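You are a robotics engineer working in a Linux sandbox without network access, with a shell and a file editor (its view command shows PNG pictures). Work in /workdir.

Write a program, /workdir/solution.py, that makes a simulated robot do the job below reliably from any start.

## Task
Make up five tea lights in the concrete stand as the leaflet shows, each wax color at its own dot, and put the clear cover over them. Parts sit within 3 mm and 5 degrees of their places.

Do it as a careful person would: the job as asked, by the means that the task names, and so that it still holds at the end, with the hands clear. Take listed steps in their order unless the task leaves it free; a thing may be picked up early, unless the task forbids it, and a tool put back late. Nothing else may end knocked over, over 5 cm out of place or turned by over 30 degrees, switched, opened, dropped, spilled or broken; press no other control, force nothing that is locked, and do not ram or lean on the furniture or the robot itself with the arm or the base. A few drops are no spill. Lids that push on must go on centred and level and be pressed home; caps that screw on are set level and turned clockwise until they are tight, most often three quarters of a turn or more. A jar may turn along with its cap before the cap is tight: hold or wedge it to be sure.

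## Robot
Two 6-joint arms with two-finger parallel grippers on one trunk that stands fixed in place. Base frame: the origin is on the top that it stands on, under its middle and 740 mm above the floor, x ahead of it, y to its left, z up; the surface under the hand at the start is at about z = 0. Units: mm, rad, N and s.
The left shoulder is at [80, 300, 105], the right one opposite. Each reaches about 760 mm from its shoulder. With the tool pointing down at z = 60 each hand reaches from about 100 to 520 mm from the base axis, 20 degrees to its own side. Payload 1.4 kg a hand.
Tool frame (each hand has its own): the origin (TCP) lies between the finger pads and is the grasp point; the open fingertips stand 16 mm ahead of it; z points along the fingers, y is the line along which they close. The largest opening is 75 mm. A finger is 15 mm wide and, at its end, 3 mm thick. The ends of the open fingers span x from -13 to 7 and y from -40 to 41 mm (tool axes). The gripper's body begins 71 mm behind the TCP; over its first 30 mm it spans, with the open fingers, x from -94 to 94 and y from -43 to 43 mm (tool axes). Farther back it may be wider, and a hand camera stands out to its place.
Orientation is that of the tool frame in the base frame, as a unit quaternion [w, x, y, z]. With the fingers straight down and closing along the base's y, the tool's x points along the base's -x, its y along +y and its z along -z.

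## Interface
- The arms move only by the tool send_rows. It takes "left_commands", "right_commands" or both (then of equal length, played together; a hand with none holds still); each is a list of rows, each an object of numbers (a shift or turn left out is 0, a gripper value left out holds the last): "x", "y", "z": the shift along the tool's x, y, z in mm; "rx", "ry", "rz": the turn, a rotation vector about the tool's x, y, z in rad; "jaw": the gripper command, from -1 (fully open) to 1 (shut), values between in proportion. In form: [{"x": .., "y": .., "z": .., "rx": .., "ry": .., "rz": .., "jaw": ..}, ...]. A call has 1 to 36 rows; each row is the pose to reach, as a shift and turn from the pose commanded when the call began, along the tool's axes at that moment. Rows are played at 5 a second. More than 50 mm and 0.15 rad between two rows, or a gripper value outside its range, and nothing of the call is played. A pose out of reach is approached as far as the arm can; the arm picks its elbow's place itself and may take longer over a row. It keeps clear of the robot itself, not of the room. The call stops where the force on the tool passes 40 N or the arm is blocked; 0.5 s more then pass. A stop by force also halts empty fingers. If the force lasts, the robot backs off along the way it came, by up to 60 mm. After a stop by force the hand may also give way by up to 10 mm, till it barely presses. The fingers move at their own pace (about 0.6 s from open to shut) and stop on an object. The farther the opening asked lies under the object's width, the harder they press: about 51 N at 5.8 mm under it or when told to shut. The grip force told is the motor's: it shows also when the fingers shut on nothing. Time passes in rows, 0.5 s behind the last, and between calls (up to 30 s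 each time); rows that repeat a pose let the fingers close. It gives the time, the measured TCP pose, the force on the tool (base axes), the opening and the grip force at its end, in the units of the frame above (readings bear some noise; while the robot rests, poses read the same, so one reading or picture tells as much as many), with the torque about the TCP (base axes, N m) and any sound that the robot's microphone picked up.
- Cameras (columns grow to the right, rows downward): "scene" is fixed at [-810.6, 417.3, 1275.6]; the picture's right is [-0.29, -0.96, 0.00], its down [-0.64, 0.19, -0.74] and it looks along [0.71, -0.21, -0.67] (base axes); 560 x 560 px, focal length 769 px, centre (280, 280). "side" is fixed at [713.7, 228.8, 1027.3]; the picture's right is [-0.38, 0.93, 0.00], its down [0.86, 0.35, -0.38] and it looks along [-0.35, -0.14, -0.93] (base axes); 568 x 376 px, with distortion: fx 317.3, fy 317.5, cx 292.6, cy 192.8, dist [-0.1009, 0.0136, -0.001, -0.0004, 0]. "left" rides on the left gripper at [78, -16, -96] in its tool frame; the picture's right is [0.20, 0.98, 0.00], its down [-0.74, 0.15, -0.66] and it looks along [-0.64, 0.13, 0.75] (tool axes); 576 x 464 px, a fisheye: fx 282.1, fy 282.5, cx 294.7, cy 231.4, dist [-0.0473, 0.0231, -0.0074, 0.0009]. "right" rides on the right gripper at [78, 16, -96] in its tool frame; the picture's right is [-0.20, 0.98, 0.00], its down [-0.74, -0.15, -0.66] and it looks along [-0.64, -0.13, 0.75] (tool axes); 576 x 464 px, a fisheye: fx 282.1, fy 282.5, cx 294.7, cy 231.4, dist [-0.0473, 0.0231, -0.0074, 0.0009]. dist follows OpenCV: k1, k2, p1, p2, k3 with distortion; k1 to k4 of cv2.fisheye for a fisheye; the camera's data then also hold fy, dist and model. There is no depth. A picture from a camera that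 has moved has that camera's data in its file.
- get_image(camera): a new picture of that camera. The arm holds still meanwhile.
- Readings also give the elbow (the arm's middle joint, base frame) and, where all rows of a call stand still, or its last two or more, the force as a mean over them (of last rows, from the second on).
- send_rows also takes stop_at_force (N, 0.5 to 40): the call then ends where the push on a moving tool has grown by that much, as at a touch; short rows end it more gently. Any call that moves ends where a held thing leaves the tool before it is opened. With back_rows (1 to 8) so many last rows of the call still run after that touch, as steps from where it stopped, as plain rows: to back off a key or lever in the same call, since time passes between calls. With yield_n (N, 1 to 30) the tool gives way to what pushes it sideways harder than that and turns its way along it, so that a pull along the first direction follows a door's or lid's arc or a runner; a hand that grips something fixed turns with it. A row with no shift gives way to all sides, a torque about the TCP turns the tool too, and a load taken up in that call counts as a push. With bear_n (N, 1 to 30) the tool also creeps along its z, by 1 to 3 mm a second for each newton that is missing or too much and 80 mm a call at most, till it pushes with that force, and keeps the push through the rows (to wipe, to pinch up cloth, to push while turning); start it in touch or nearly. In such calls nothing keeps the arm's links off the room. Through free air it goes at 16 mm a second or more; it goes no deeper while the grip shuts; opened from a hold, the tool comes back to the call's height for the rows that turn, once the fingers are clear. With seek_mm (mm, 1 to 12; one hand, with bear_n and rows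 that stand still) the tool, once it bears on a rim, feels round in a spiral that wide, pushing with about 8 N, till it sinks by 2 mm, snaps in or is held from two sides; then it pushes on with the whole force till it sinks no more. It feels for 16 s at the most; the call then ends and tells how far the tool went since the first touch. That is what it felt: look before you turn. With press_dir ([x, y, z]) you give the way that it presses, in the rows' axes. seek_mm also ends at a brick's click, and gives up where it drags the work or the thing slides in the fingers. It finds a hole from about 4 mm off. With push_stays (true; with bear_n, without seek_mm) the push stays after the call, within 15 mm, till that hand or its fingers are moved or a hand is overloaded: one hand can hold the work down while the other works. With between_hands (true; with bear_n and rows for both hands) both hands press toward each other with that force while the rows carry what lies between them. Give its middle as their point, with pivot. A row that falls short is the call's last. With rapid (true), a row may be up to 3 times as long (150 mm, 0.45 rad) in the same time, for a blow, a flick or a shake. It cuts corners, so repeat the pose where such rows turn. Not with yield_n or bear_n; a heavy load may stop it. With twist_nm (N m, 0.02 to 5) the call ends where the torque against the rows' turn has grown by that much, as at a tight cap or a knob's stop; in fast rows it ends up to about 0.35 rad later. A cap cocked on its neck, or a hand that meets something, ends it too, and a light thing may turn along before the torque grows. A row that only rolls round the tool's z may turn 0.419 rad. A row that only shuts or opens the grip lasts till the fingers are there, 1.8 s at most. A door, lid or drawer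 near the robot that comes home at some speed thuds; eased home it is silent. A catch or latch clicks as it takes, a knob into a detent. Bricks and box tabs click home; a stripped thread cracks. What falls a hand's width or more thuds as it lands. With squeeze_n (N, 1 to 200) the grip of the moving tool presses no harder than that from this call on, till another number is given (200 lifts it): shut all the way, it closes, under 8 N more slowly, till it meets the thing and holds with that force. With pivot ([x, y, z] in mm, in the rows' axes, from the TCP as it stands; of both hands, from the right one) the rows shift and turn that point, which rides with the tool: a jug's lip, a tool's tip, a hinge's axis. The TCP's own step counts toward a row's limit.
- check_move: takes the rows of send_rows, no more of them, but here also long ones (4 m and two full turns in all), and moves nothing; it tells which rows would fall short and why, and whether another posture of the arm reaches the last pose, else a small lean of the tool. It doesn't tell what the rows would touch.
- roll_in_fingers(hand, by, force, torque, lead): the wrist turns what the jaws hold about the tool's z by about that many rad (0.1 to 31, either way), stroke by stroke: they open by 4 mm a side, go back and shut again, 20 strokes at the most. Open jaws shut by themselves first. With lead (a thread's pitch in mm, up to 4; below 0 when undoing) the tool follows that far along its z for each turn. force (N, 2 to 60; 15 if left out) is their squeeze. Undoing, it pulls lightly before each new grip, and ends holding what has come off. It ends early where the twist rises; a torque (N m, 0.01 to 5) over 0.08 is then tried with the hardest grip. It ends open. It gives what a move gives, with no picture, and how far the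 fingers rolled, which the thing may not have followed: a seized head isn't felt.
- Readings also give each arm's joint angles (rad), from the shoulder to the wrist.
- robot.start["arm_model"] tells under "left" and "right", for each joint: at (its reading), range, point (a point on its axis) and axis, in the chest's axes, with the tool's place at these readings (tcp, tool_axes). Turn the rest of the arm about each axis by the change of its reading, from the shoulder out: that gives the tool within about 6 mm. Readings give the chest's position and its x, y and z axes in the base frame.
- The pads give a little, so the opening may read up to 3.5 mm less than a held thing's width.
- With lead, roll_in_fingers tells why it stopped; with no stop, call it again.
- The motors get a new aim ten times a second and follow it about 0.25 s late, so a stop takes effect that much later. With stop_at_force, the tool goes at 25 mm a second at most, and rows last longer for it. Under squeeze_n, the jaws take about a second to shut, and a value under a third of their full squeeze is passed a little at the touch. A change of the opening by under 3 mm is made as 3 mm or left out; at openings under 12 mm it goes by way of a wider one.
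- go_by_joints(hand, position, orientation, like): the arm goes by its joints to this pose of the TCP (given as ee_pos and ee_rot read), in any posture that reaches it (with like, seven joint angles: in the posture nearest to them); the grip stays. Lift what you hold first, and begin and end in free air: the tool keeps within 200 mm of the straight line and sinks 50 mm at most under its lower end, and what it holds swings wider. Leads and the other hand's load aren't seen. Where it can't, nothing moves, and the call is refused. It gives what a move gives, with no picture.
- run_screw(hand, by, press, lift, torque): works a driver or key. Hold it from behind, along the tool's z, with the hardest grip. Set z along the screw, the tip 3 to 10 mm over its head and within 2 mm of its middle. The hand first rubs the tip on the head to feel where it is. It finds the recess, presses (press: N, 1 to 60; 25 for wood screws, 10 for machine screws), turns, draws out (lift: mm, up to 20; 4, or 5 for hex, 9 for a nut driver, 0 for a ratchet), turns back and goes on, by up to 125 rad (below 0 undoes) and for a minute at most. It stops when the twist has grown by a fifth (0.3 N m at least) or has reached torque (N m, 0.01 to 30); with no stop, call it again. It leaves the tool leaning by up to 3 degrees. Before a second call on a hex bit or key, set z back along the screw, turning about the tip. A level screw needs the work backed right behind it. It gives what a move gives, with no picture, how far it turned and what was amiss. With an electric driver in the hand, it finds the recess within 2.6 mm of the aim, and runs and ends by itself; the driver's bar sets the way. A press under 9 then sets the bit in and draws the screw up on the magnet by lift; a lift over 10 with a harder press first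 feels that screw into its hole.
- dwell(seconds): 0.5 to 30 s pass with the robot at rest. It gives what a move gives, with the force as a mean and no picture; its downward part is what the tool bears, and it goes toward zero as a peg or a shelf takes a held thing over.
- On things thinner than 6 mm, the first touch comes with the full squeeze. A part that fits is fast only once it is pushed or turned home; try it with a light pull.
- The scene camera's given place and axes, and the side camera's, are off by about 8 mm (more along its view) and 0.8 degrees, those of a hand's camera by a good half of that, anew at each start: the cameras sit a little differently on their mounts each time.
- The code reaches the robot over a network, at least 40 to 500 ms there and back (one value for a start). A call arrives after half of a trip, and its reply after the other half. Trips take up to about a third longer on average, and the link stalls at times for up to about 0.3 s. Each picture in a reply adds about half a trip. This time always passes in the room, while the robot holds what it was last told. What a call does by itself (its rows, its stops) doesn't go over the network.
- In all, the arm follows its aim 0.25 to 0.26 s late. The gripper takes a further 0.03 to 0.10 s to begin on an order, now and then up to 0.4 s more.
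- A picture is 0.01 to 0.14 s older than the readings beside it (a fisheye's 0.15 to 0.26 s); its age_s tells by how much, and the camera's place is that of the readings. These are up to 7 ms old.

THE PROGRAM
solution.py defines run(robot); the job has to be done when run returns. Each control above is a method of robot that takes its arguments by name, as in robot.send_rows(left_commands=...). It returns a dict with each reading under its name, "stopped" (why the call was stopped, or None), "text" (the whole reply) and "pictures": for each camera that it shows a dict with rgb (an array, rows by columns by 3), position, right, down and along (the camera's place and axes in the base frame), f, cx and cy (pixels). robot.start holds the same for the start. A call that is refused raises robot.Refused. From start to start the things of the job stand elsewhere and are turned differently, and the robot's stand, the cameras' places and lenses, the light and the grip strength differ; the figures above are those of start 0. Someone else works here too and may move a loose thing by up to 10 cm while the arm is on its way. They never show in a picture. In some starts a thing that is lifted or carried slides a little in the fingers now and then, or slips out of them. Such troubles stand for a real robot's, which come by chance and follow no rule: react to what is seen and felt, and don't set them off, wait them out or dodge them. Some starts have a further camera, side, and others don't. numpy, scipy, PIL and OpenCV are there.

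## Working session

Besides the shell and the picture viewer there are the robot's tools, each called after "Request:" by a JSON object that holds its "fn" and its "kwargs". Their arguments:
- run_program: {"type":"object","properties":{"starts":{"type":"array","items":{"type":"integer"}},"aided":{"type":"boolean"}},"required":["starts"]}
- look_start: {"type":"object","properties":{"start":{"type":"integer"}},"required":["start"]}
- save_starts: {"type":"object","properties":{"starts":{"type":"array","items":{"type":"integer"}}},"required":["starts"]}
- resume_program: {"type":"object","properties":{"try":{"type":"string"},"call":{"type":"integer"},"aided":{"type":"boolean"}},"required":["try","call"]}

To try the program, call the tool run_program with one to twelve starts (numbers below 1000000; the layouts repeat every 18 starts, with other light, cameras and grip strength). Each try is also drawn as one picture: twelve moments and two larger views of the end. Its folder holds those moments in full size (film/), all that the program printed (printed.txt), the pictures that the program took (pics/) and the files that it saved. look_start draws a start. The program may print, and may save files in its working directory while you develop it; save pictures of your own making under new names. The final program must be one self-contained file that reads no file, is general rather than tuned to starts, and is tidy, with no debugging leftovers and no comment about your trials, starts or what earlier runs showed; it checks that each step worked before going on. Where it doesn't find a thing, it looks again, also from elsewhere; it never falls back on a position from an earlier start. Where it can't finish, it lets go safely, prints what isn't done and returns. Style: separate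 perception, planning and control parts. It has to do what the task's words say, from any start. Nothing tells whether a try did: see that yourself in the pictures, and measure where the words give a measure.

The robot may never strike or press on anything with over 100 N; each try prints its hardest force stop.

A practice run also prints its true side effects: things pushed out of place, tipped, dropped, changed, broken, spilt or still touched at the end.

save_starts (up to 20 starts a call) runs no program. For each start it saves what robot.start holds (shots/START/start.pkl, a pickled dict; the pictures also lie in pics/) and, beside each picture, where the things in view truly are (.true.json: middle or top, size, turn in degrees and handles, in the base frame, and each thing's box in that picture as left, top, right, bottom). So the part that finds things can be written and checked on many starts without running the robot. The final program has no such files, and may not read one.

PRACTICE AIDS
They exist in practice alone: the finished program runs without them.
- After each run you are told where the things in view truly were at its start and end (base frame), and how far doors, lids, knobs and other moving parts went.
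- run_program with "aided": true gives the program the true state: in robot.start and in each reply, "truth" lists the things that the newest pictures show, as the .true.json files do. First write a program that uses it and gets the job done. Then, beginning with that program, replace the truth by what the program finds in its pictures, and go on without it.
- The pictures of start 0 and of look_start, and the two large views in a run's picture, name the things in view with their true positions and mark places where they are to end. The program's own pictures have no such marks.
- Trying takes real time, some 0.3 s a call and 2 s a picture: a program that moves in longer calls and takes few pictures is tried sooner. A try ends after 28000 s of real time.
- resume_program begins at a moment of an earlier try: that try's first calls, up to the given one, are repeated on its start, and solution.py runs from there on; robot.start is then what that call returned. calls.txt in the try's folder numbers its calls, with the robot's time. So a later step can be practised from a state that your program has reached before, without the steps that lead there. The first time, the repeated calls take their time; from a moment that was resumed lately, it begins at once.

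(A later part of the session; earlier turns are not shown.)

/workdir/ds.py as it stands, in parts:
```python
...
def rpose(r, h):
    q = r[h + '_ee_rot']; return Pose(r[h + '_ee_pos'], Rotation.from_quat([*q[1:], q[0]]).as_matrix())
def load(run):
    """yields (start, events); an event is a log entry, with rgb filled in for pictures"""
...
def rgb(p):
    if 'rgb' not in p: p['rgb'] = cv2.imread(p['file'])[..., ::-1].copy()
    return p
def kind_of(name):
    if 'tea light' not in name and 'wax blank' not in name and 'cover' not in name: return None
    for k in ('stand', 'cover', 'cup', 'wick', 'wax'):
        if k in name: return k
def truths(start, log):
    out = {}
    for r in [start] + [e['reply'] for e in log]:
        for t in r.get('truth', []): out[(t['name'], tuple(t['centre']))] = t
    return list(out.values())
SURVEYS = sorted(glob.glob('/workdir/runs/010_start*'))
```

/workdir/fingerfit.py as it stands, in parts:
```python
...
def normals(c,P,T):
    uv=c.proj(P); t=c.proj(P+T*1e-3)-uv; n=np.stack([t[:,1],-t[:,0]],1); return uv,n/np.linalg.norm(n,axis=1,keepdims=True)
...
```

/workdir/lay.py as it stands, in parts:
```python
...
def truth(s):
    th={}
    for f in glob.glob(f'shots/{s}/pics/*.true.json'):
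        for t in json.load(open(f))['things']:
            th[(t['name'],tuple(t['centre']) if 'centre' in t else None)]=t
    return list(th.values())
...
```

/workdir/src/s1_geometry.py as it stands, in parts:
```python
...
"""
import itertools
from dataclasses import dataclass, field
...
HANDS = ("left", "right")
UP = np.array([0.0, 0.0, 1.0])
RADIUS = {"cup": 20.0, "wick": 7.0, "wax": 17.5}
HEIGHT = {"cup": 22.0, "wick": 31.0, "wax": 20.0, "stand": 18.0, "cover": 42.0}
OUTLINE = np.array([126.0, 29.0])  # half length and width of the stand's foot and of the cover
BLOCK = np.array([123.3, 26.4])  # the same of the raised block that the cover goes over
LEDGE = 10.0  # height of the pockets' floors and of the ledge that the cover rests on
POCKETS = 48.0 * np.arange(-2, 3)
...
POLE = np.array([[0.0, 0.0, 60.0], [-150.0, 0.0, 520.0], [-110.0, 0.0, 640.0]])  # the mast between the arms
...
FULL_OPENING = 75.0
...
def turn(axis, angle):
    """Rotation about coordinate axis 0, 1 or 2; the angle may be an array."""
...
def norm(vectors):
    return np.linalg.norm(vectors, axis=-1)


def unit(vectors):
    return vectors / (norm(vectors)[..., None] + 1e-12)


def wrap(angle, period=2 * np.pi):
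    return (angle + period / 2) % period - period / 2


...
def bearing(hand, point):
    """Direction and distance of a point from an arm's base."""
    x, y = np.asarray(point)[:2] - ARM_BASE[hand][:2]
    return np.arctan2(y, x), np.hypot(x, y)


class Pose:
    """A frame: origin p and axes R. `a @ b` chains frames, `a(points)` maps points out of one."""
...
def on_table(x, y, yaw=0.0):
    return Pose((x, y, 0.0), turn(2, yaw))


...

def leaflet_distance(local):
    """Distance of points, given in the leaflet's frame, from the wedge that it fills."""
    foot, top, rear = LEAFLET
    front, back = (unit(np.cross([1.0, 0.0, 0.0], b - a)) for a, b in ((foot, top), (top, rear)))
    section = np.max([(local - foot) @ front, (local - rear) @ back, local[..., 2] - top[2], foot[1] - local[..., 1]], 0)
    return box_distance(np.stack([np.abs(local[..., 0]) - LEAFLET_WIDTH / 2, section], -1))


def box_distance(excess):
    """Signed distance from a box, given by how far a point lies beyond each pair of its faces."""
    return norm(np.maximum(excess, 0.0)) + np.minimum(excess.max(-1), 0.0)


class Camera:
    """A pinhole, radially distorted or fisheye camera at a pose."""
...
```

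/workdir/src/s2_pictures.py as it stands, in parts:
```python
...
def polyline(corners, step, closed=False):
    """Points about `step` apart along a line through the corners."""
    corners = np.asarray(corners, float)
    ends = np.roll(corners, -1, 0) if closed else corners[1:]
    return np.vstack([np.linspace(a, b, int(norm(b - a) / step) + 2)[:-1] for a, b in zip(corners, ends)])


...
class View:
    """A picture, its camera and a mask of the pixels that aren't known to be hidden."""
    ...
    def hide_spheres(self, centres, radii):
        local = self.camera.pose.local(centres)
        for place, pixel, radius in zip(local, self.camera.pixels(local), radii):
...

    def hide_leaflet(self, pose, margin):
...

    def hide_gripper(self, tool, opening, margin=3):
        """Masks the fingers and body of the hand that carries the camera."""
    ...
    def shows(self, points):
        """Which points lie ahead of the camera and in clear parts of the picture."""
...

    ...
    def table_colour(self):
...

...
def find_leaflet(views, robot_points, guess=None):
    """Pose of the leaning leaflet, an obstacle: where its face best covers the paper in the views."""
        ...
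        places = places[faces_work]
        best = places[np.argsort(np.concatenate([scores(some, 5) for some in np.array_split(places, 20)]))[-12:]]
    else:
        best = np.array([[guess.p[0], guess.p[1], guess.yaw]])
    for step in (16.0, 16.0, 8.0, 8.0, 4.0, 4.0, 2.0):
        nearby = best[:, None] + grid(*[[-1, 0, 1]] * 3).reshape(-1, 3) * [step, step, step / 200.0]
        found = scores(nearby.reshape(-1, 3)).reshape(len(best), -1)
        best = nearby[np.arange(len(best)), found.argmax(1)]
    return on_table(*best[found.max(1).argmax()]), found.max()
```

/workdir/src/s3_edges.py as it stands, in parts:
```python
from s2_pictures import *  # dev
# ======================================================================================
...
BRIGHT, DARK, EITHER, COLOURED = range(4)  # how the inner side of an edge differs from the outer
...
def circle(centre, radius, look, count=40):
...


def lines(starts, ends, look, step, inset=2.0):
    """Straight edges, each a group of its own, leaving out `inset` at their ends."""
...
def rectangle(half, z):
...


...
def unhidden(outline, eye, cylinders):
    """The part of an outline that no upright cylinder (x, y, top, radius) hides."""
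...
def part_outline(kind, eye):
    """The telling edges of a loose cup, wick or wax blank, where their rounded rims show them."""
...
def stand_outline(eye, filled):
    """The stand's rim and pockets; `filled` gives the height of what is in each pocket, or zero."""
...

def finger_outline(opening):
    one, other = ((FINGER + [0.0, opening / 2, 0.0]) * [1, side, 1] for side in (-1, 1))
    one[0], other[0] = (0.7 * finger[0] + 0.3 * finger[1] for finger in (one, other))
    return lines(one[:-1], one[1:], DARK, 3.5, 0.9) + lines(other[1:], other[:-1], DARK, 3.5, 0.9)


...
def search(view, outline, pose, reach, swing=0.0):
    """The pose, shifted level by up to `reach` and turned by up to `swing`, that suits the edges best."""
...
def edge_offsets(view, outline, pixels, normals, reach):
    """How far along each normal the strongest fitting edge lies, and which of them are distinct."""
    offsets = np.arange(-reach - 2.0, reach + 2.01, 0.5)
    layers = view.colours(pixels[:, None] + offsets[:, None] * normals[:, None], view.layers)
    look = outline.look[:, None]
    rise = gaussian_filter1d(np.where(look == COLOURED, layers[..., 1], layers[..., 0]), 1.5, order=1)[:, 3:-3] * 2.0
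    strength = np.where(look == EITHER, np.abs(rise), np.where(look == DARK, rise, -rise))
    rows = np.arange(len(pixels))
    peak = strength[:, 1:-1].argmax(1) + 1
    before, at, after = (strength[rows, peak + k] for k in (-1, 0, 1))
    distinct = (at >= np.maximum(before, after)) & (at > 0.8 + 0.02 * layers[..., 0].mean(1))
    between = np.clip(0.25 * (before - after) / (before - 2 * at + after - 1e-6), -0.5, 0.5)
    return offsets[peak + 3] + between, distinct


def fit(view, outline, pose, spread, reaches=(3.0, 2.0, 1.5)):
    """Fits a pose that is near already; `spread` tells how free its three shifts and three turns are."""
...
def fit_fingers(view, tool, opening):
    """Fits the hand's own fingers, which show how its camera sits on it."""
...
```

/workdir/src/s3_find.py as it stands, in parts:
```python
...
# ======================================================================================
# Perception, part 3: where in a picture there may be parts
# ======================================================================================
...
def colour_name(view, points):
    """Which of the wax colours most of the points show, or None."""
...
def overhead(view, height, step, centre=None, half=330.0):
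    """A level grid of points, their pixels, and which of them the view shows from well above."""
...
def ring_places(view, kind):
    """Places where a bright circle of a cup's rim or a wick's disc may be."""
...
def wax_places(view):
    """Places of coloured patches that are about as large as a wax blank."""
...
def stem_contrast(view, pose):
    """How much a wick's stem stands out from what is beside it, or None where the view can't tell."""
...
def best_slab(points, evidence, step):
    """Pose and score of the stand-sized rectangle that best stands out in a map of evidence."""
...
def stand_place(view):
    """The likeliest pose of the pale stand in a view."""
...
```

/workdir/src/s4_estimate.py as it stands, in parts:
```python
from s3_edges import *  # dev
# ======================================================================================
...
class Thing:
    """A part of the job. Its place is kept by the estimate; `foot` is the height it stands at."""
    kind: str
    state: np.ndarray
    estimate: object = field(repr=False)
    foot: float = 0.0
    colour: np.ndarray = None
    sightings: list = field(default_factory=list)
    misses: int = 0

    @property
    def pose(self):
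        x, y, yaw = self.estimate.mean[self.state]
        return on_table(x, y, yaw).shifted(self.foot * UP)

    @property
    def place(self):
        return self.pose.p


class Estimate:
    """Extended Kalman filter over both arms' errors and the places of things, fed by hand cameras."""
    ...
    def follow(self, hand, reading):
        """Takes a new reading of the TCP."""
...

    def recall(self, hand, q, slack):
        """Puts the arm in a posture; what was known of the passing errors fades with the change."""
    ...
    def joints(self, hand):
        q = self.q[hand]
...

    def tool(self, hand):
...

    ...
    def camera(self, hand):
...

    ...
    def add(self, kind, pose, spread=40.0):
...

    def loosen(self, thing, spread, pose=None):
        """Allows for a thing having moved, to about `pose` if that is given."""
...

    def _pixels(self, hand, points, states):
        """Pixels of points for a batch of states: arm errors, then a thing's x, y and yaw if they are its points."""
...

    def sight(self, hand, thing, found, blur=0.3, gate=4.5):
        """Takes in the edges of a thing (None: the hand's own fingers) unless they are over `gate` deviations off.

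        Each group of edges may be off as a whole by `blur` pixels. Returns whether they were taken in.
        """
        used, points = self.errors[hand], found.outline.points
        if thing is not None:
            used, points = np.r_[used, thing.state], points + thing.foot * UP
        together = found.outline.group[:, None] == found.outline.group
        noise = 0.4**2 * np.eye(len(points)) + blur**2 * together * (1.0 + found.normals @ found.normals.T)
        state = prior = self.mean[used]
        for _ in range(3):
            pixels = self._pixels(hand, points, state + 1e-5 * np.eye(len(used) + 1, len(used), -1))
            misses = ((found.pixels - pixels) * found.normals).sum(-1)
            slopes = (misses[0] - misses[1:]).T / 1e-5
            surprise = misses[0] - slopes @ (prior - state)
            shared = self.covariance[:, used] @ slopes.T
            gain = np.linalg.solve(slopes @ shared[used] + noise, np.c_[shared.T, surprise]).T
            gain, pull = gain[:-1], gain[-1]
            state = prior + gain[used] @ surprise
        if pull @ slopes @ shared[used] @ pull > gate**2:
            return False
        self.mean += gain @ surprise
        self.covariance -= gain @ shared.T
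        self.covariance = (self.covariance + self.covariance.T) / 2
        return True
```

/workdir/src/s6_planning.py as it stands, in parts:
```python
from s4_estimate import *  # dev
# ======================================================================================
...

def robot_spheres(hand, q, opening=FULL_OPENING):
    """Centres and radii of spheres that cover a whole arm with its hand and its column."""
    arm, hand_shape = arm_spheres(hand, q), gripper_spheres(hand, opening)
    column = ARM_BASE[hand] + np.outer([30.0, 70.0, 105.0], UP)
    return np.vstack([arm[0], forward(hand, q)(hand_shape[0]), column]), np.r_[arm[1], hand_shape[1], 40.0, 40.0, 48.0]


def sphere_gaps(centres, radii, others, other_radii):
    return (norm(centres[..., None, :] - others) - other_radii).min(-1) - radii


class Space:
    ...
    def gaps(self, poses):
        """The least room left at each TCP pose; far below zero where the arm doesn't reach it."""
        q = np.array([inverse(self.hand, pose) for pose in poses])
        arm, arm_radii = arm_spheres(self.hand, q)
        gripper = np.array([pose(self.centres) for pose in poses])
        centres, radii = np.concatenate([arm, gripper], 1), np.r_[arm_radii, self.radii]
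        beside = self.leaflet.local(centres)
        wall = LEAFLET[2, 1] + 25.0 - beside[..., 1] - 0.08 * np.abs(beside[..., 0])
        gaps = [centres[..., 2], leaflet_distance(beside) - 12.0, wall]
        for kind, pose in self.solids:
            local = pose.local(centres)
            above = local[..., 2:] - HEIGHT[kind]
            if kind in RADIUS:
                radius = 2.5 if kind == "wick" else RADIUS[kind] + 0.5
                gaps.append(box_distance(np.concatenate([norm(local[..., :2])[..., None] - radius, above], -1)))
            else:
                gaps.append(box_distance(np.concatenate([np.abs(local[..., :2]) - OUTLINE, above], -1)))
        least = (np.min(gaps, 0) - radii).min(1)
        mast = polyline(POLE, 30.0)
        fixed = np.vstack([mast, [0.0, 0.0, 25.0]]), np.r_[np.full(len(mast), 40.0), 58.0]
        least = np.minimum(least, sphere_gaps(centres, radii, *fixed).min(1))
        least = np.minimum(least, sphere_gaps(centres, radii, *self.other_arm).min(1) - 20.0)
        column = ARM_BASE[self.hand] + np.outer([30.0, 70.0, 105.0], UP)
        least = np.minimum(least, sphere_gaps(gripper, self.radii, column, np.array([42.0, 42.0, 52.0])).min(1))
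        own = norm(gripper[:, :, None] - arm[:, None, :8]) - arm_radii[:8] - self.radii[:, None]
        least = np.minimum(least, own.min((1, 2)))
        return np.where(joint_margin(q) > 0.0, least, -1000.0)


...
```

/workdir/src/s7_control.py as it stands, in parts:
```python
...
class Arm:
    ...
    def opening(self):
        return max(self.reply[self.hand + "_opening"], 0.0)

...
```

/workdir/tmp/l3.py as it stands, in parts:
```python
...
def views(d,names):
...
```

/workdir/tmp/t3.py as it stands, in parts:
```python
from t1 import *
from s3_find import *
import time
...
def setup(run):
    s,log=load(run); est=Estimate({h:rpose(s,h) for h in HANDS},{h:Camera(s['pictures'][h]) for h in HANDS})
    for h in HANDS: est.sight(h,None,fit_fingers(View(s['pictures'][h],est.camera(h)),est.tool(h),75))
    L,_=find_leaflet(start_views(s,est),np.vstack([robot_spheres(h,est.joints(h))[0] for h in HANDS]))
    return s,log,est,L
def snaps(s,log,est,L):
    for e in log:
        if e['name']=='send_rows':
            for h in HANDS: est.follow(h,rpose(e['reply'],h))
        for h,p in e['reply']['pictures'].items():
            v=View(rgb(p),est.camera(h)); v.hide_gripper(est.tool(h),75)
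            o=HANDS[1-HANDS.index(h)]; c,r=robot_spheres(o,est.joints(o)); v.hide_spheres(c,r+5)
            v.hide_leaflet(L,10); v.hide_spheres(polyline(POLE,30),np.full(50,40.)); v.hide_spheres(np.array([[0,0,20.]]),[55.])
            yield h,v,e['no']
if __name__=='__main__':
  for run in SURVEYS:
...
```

View /workdir/tmp/m.png

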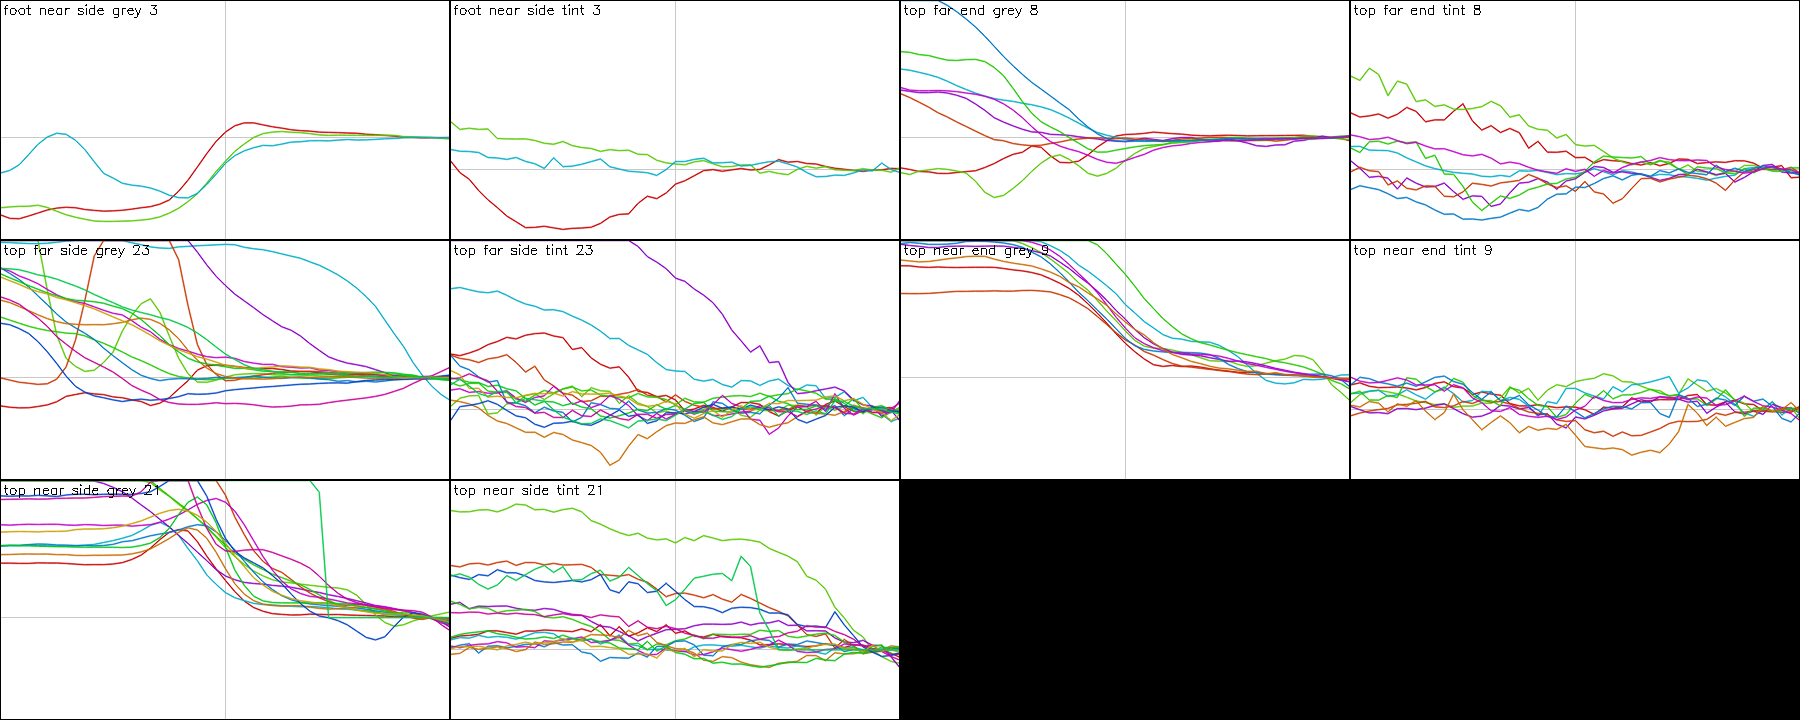

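```bash
cd /workdir && python - <<'E'
from ds import *
from lay import truth
for s in range(18):
    T={}
    for k in (s,s+18):
        for t in truth(k): T[t['name']]=t
    print(s,[(t['name'][:12],t['centre'],t['size'][::2]) for t in T.values() if not kind_of(t['name']) and t['name']!='leaflet' and min(bearing(h,t['centre'])[1] for h in HANDS)<1000])
E
sed -i 's/Perception, part 3: where in a picture/Perception, part 3: where in a picture/' src/s3_find.py
python - <<'E'
t=open('/workdir/src/s3_edges.py').read()
t=t.replace('''def finger_outline''','''def cover_outline(eye):
    """The clear cover shows sharp edges only where a wall faces the camera."""
    top = rectangle(OUTLINE - 0.3, HEIGHT["cover"])
    near = [k for k in range(4) if (eye - top[k]) @ unit(np.cross(top[k] - top[k - 1], UP)) > 0.12 * (eye[2] - top[k, 2])]
    return lines(np.roll(top, 1, 0)[near], top[near], BRIGHT, 3.0, 4.0)


def finger_outline''')
t=t.replace('''    layers = view.colours(pixels[:, None] + offsets[:, None] * normals[:, None], view.layers)
''','''    along = np.linspace(-0.8, 0.8, 3)[:, None, None, None] * normals[:, None, ::-1] * [-1.0, 1.0]
    layers = view.colours(pixels[:, None] + offsets[:, None] * normals[:, None] + along, view.layers).mean(0)
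''')
open('/workdir/src/s3_edges.py','w').write(t)
t=open('/workdir/src/s3_find.py').read()
t+='''

def cover_place(views, centre, half):
    """The likeliest pose of the cover, by the blue-green tint that it gives the table in several views."""
    total = weight = 0.0
    for view in views:
        points, pixels, shown = overhead(view, HEIGHT["cover"] / 2, 3.0, centre, half)
        colours = view.colours(pixels, cv2.GaussianBlur(view.rgb, (0, 0), 1.5)) + 4.0
        tint = np.log(colours[..., 1:].mean(-1) / colours[..., 0])
        light = colours.mean(-1) / view.table_colour.mean()
        shown &= (light > 0.5) & (light < 1.8) & (np.ptp(colours, axis=-1) < 0.25 * colours.max(-1))
        if shown.sum() > 500:
            nearness = shown * (200.0 / norm(points - view.camera.pose.p)) ** 2
            total = total + nearness * np.clip((tint - np.median(tint[shown])) / 0.04, -0.5, 1.0)
            weight = weight + nearness
    if np.isscalar(total):
        return None, 0.0
    return best_slab(points, total / (weight + 0.1), 3.0)
'''
open('/workdir/src/s3_find.py','w').write(t)
t=open('/workdir/src/s4_estimate.py').read()
t=t.replace("from s3_edges import","from s3_find import")
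t=t.replace('''    colour: np.ndarray = None
    sightings: list = field(default_factory=list)
    misses: int = 0
''','''    colour: str = None
    hits: int = 0
    misses: int = 0
''')
t=t.replace('''    def sight(self''','''    def doubt(self, hand, thing):
        """By how many pixels a thing may be off the place where the camera expects it (one deviation)."""
        used = np.r_[self.errors[hand], thing.state]
        pixels = self._pixels(hand, [[0.0, 0.0, thing.foot]], self.mean[used] + 1e-5 * np.eye(len(used) + 1, len(used), -1))
        slopes = (pixels[1:, 0] - pixels[0, 0]) / 1e-5
        return np.sqrt(np.linalg.eigvalsh(slopes.T @ self.covariance[np.ix_(used, used)] @ slopes)[-1])

    def sight(self''')
open('/workdir/src/s4_estimate.py','w').write(t)
t=open('/workdir/src/s6_planning.py').read()
a=t.index("def robot_spheres"); b=t.index("def sphere_gaps")
rs=t[a:b]; t=t[:a]+t[b:]
t=t.replace("from s4_estimate import","from s5_scene import")
t=t.replace('''        mast = polyline(POLE, 30.0)
        fixed = np.vstack([mast, [0.0, 0.0, 25.0]]), np.r_[np.full(len(mast), 40.0), 58.0]
        least = np.minimum(least, sphere_gaps(centres, radii, *fixed).min(1))
''','''        least = np.minimum(least, sphere_gaps(centres, radii, *mast_spheres()).min(1))
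''')
open('/workdir/src/s6_planning.py','w').write(t)
t=open('/workdir/src/s1_geometry.py').read()
t=t.replace("def leaflet_distance",rs+'''def mast_spheres():
    centres = np.vstack([np.linspace(POLE[0], POLE[1], 16), np.linspace(POLE[1], POLE[2], 5), 20.0 * UP])
    return centres, np.r_[np.full(len(centres) - 1, 40.0), 56.0]


def leaflet_distance''')
open('/workdir/src/s1_geometry.py','w').write(t)
E
cat > src/s5_scene.py <<'E'
from s4_estimate import *  # dev
# ======================================================================================
# Perception, part 5: the map of the table
# ======================================================================================

LAYERS = ("cup", "wick", "wax")  # what goes into each pocket, in this order
FOUND, ABSENT, UNCLEAR = "found", "absent", "unclear"
ROUND_FREEDOM = [5.0, 5.0, 2.0, 0.004, 0.004, 0.001]
LONG_FREEDOM = [5.0, 5.0, 5.0, 0.03, 0.03, 0.05]


@dataclass
class Shot:
    """A hand camera's view, with the posture that it was taken in."""
    hand: str
    q: np.ndarray
    slack: float
    view: View


class Scene:
    """What is known of the things on the table, and what is in the stand."""

    def __init__(self, start, estimate):
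        self.estimate = estimate
        self.things = []
        self.dot_votes = [Counter() for _ in POCKETS]
        self.filled = [0] * len(POCKETS)
        for hand in HANDS:
            view = View(start["pictures"][hand], estimate.camera(hand))
            estimate.sight(hand, None, fit_fingers(view, estimate.tool(hand), start[hand + "_opening"]))
        self.leaflet = None
        self.overviews = [self._masked(picture, name if name in HANDS else None, FULL_OPENING)
                          for name, picture in start["pictures"].items()]
        self.place_leaflet(self.overviews)

    def place_leaflet(self, views):
        robot = np.vstack([robot_spheres(hand, self.estimate.joints(hand))[0] for hand in HANDS])
        self.leaflet = find_leaflet(views, robot, self.leaflet)

    def _masked(self, picture, carrier, opening):
        view = View(picture, self.estimate.camera(carrier) if carrier else Camera(picture))
        view.hide_spheres(*mast_spheres())
        for hand in HANDS:
            centres, radii = robot_spheres(hand, self.estimate.joints(hand))
            if hand == carrier:
                view.hide_gripper(self.estimate.tool(hand), opening)
                view.hide_spheres(centres[-3:], radii[-3:])
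            else:
                view.hide_spheres(centres, radii + 8.0)
        return view

    def shot(self, hand, picture, opening):
        view = self._masked(picture, hand, opening)
        view.hide_leaflet(self.leaflet, 8.0)
        return Shot(hand, self.estimate.q[hand], self.estimate.slack[hand], view)

    def of_kind(self, kind):
        return [thing for thing in self.things if thing.kind == kind]

    def one(self, kind):
        return next(iter(self.of_kind(kind)), None)

    def dot(self, pocket):
        return next((name for name, _ in self.dot_votes[pocket].most_common(1)), None)

    def lacking(self, kind):
        """How many more loose things of a kind there should be."""
        wanted = sum(level <= LAYERS.index(kind) for level in self.filled) if kind in LAYERS else 1
        return wanted - len(self.of_kind(kind))

    def outline(self, kind, pose, eye, other_than=None):
        """The edges of a thing at a pose that other things leave in sight, and their share of them all."""
        local_eye = pose.local(eye)
        if kind == "stand":
            whole = stand_outline(local_eye, [LEDGE + HEIGHT["cup"] if level else 0.0 for level in self.filled])
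        else:
            whole = cover_outline(local_eye) if kind == "cover" else part_outline(kind, local_eye)
        hiding = [(thing.place + HEIGHT[thing.kind] * UP, RADIUS[thing.kind]) for thing in self.things
                  if thing.kind in ("cup", "wax") and thing is not other_than]
        if kind != "stand" and self.one("stand"):
            hiding += [(self.one("stand").pose([along, 0.0, 32.0 if any(self.filled) else 18.0]), 27.0)
                       for along in np.linspace(-100.0, 100.0, 9)]
        part = unhidden(whole, local_eye, [(*pose.local(top), radius) for top, radius in hiding])
        return part, len(part) / max(len(whole), 1)

    def match(self, view, kind, pose, reach, thing=None):
        """Fits a thing within `reach` of a pose. Returns the verdict and the fit."""
        eye = view.camera.pose.p
        distance = norm(eye - pose.p)
        if distance > (380.0 if kind == "wick" else 480.0) or eye[2] < (0.4 if kind in RADIUS else 0.3) * distance:
            return UNCLEAR, None
        outline, share = self.outline(kind, pose, eye, thing)
        if len(outline) < 8 or share * view.shows(pose(outline.points)).mean() < (0.55 if kind in RADIUS else 0.3):
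            return UNCLEAR, None
        if kind in RADIUS:
            found = fit(view, outline, search(view, outline, pose, reach), ROUND_FREEDOM)
        else:
            pose = search(view, outline, pose, reach, reach / 250.0)
            found = fit(view, self.outline(kind, pose, eye, thing)[0], pose, LONG_FREEDOM, (4.0, 3.0, 2.0, 1.5))
        found.seen *= share
        if found.seen > (0.55 if kind in RADIUS else 0.3) and self._bears_out(view, kind, found):
            return FOUND, found
        plain = found.seen > (0.85 if kind in RADIUS else 0.5) and distance < 300.0 and eye[2] > 0.55 * distance
        return ABSENT if plain and found.support < 0.55 else UNCLEAR, found

    @staticmethod
    def _bears_out(view, kind, found):
        if kind in ("cup", "wax"):
            colour = colour_name(view, found.pose(circle(HEIGHT[kind] * UP, 10.0, BRIGHT, 16).points))
            return found.support > 0.7 and (colour is not None) == (kind == "wax")
        if kind == "wick":
            stem = stem_contrast(view, found.pose)
            return found.support > 0.75 and (stem is None or stem > 0.06)
        return found.support > 0.7 and len(found.outline) > 25

    def track(self, shot, thing):
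        """Looks for a thing at its place, and takes in what is seen."""
        view, estimate = shot.view, self.estimate
        view.camera = estimate.camera(shot.hand)
        scale = norm(view.camera.pose.p - thing.place) / view.camera.focal[0]
        reach = np.clip(3.5 * scale * estimate.doubt(shot.hand, thing) + 2.0, 4.0, 20.0)
        verdict, found = self.match(view, thing.kind, thing.pose, reach, thing)
        if verdict == FOUND and not self._take_in(shot, thing, found):
            estimate.loosen(thing, 3.0)
            verdict = FOUND if self._take_in(shot, thing, found) else UNCLEAR
        thing.misses += verdict == ABSENT
        return verdict

    def _take_in(self, shot, thing, found):
        view = shot.view
        if not self.estimate.sight(shot.hand, thing, found, 0.5 if thing.kind in ("cup", "cover") else 0.25):
            return False
        view.camera = self.estimate.camera(shot.hand)
        thing.hits += 1
        if thing.kind == "stand":
            for along, level, votes in zip(POCKETS, self.filled, self.dot_votes):
                name = None if level else colour_name(view, thing.pose(circle([along, 0.0, LEDGE], 5.0, BRIGHT, 12).points))
                votes.update([name] if name else [])
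        return True

    def _add(self, shot, kind, found, colour=None):
        thing = self.estimate.add(kind, on_table(*found.pose.p[:2], found.pose.yaw))
        thing.colour = colour
        if self._take_in(shot, thing, found):
            self.things.append(thing)

    def is_free(self, place, room):
        """Whether no known thing, save the cover, lies within `room` of a place."""
        for thing in self.things:
            local = thing.pose.local(place)[:2]
            if thing.kind != "cover" and room > (norm(local) - RADIUS[thing.kind] if thing.kind in RADIUS
                                                 else box_distance(np.abs(local) - OUTLINE)):
                return False
        return leaflet_distance(self.leaflet.local(place)) > -10.0

    def discover(self, shot, kind):
        """Adds the things of a kind that a shot shows and the map lacks."""
        view = shot.view
        view.camera = self.estimate.camera(shot.hand)
        if kind == "stand":
            pose, score = stand_place(view)
            verdict, found = self.match(view, kind, pose, 14.0) if score > 0.7 else (UNCLEAR, None)
            ends = found.outline.points[:, 0] if verdict == FOUND else np.zeros(1)
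            if min((ends > BLOCK[0] - 1.0).sum(), (ends < 1.0 - BLOCK[0]).sum()) > 5:
                self._add(shot, kind, found)
            return
        for place in wax_places(view) if kind == "wax" else ring_places(view, kind):
            if self.is_free(place, RADIUS[kind] / 2):
                verdict, found = self.match(view, kind, Pose(place), 6.0 if kind == "wax" else 2.0)
                if verdict == FOUND:
                    top = found.pose(circle(HEIGHT[kind] * UP, 10.0, BRIGHT, 16).points)
                    colour = colour_name(view, top) if kind == "wax" else None
                    if colour is None or colour not in [thing.colour for thing in self.things]:
                        self._add(shot, kind, found, colour)

    def replay(self, shots):
        """Goes through shots with each arm's posture recalled, and then returns to the present ones."""
        estimate = self.estimate
        present = {hand: (estimate.q[hand], estimate.slack[hand]) for hand in HANDS}
        for shot in shots:
            estimate.recall(shot.hand, shot.q, shot.slack)
            yield shot
        for hand in HANDS:
            estimate.recall(hand, *present[hand])

    def update(self, shot):
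        """Tracks all things in a shot, the easiest first. Returns the verdict on each."""
        order = ("stand", "wax", "wick", "cup", "cover")
        return {thing: self.track(shot, thing) for thing in sorted(self.things, key=lambda thing: order.index(thing.kind))}

    def survey(self, shots):
        """Fills the map from shots. Stand and wax, which can't be mistaken, first settle the arms' errors."""
        for kinds in (("stand",), ("wax",), ("cup", "wick")):
            kinds = [kind for kind in kinds if self.lacking(kind) > 0]
            for shot in self.replay(shots if kinds else []):
                self.update(shot)
                for kind in kinds:
                    if kind != "stand" or self.lacking(kind):
                        self.discover(shot, kind)
        if self.lacking("cover"):
            pose, score = cover_place([shot.view for shot in shots], np.array([380.0, 80.0, 0.0]), 520.0)
            if score > 0.3:
                self.things.append(self.estimate.add("cover", pose, 6.0))
        for thing in self.things:
            thing.hits = thing.misses = 0
        for shot in self.replay(shots):
            self.update(shot)
        self.things = [thing for thing in self.things if thing.hits >= thing.misses]
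        for kind in LAYERS:
            for thing in sorted(self.of_kind(kind), key=lambda thing: thing.hits - thing.misses)[:max(-self.lacking(kind), 0)]:
                self.things.remove(thing)
E
sed -i 's/^import itertools$/import itertools\nfrom collections import Counter/' src/s1_geometry.py
sed -i 's/    return on_table(\*best\[found.max(1).argmax()\]), found.max()/    return on_table(*best[found.max(1).argmax()])/' src/s2_pictures.py
sed -i 's/L,_=find_leaflet/L=find_leaflet/' tmp/t3.py
cat > tmp/t10.py <<'E'
from t1 import *
import time,s5_scene
def replay(run,verbose=True):
    s,log=load(run); est=Estimate({h:rpose(s,h) for h in HANDS},{h:Camera(s['pictures'][h]) for h in HANDS}); sc=Scene(s,est); shots=[]
    for e in log:
        if e['name']=='send_rows':
            for h in HANDS: est.follow(h,rpose(e['reply'],h))
        for h,p in e['reply']['pictures'].items(): shots.append(sc.shot(h,rgb(p),75))
    return s,log,est,sc,shots
def compare(sc,T):
    T=[t for t in T if kind_of(t['name'])]; A=[];B=[]; out=[]; pairs=[]
    for th in sc.things:
        c=[t for t in T if kind_of(t['name'])==th.kind]; t=min(c,key=lambda t:norm(th.place[:2]-t['centre'][:2])) if c else None
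        if t is None or norm(th.place[:2]-t['centre'][:2])>25: out.append(f'FALSE {th.kind} {th.place[:2].round()} {th.hits}/{th.misses}')
        else: pairs.append((th,t)); T.remove(t)
    A=np.array([th.place[:2] for th,t in pairs]); B=np.array([t['centre'][:2] for th,t in pairs]); a,b=A-A.mean(0),B-B.mean(0)
    ang=np.arctan2((a[:,0]*b[:,1]-a[:,1]*b[:,0]).sum(),(a*b).sum()); E=a@turn(2,ang)[:2,:2].T-b
    out+=[f'MISSED {t["name"]} {t["centre"]}' for t in T]
    return ' '.join(f'{th.kind[:2]}{th.hits}/{th.misses}:{norm(e):.1f}'+(f'({np.degrees(wrap(th.pose.yaw+ang-np.radians(t["yaw"]),np.pi)):.1f})' if th.kind in('stand','cover') else '') for (th,t),e in zip(pairs,E))+f' | shift {(B-A).mean(0).round()} {np.degrees(ang):.1f} '+'; '.join(out)
if __name__=='__main__':
    for run in SURVEYS:
        s,log,est,sc,shots=replay(run); t=time.time(); sc.survey(shots)
        print(run[-8:],f'{time.time()-t:.0f}s',''.join(str(sc.dot(k))[:2] for k in range(5)),compare(sc,truths(s,log)))
E
cd tmp && python t10.py
```

```text
0 []
1 []
2 []
3 []
4 []
5 []
6 []
7 []
8 []
9 []
10 []
11 []
12 []
13 []
14 []
15 []
16 []
17 []
0_start0 12s publgryepi st12/0:0.7(0.4) wa4/0:0.7 wa11/0:0.3 wa6/0:0.6 wa3/0:0.4 wa11/0:0.3 cu2/0:1.2 wi7/0:0.4 wi7/0:0.4 wi5/0:0.3 cu4/0:0.5 wi4/0:0.4 cu2/0:0.3 cu2/0:0.7 wi1/0:0.3 co6/0:0.2(0.4) | shift [ 4. -7.] -0.8 MISSED tea light cup [781.0, -65.0, 11.0]
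_start11 13s publgryepi st12/0:0.5(0.0) wa8/0:0.5 wa4/0:0.5 wa4/0:0.6 wa3/0:0.3 wa8/0:0.3 cu9/0:0.5 cu8/0:0.4 wi5/0:0.8 wi3/0:0.3 wi4/0:0.4 cu2/0:0.2 wi3/0:0.5 co7/0:2.6(-1.0) | shift [7. 2.] 0.3 MISSED tea light cup [759.0, 96.0, 11.0]; MISSED tea light cup [766.0, -20.0, 11.0]; MISSED tea light wick [693.0, -103.0, 16.0]
_start16 14s publgryepi st13/0:0.5(-0.3) wa4/0:0.5 wa9/0:0.5 wa6/0:0.3 wa10/0:0.2 wa7/0:0.3 cu8/0:0.0 cu6/0:0.4 wi4/0:0.1 cu2/0:0.9 cu6/0:0.3 cu6/0:0.6 wi6/0:0.3 wi7/0:0.7 wi8/0:0.6 wi5/0:0.1 | shift [ 9. -2.] -0.1 FALSE cover [444.  80.] 13/0
_start17 8s publgryepi st8/0:0.4(-0.3) wa3/0:0.2 wa5/0:0.4 wa5/0:0.4 wa4/0:0.2 wa7/0:0.3 cu3/0:0.4 wi4/0:0.4 wi5/0:0.3 cu3/0:1.1 wi4/0:0.9 cu5/0:0.6 cu4/0:1.1 cu1/0:0.5 wi1/0:0.4 co7/0:0.6(-0.4) | shift [ 5. -2.] -0.2 MISSED tea light wick [13.0, 153.0, 16.0]
_start22 11s publgryepi st10/0:0.3(0.0) wa8/0:0.4 wa7/0:0.4 wa7/0:0.4 wa6/0:0.7 wa9/0:0.4 cu7/0:0.8 wi6/0:0.9 cu7/0:0.7 wi5/0:0.3 wi4/0:0.8 wi5/0:0.6 cu6/0:0.2 cu4/0:0.1 cu3/0:0.5 wi4/0:0.3 co9/0:0.9(0.0) | shift [ 8. -1.] -0.1 
0_start3 14s publgryepi st9/0:0.3(0.3) wa14/0:0.4 wa8/0:0.3 wa5/0:0.7 wa8/0:0.7 wa10/0:0.7 cu2/0:0.3 cu4/0:0.7 cu8/0:0.4 wi6/0:0.2 wi4/0:0.5 wi8/0:0.5 wi7/0:0.8 wi10/0:0.3 cu3/0:0.8 cu2/0:0.1 co7/0:0.8(0.3) | shift [-4.  1.] 0.1 
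_start31 13s publgryepi st11/0:0.2(-0.0) wa8/0:0.4 wa5/0:0.3 wa12/0:0.4 wa7/0:0.3 wa9/0:0.9 cu7/0:0.5 cu7/0:0.5 wi6/0:0.4 wi5/0:0.5 wi8/0:0.1 cu8/0:0.1 wi5/0:0.2 wi7/0:0.4 cu6/0:0.3 co16/0:0.9(0.3) | shift [ 9. -6.] -0.5 MISSED tea light cup [154.0, 464.0, 11.0]
0_start5 10s NoNoNoNoNo wa7/0:0.4 wa5/0:0.6 wa4/0:0.9 wa4/0:0.7 wa5/0:0.1 cu5/0:0.8 cu3/0:1.1 cu8/0:0.5 wi9/0:0.3 wi2/0:0.6 wi5/0:0.2 wi7/0:0.9 wi3/0:0.6 cu4/0:0.4 cu5/0:1.1 co9/0:0.4(-0.2) | shift [ 6. -1.] -0.5 MISSED concrete tea light stand [316.0, 163.0, 9.0]
```

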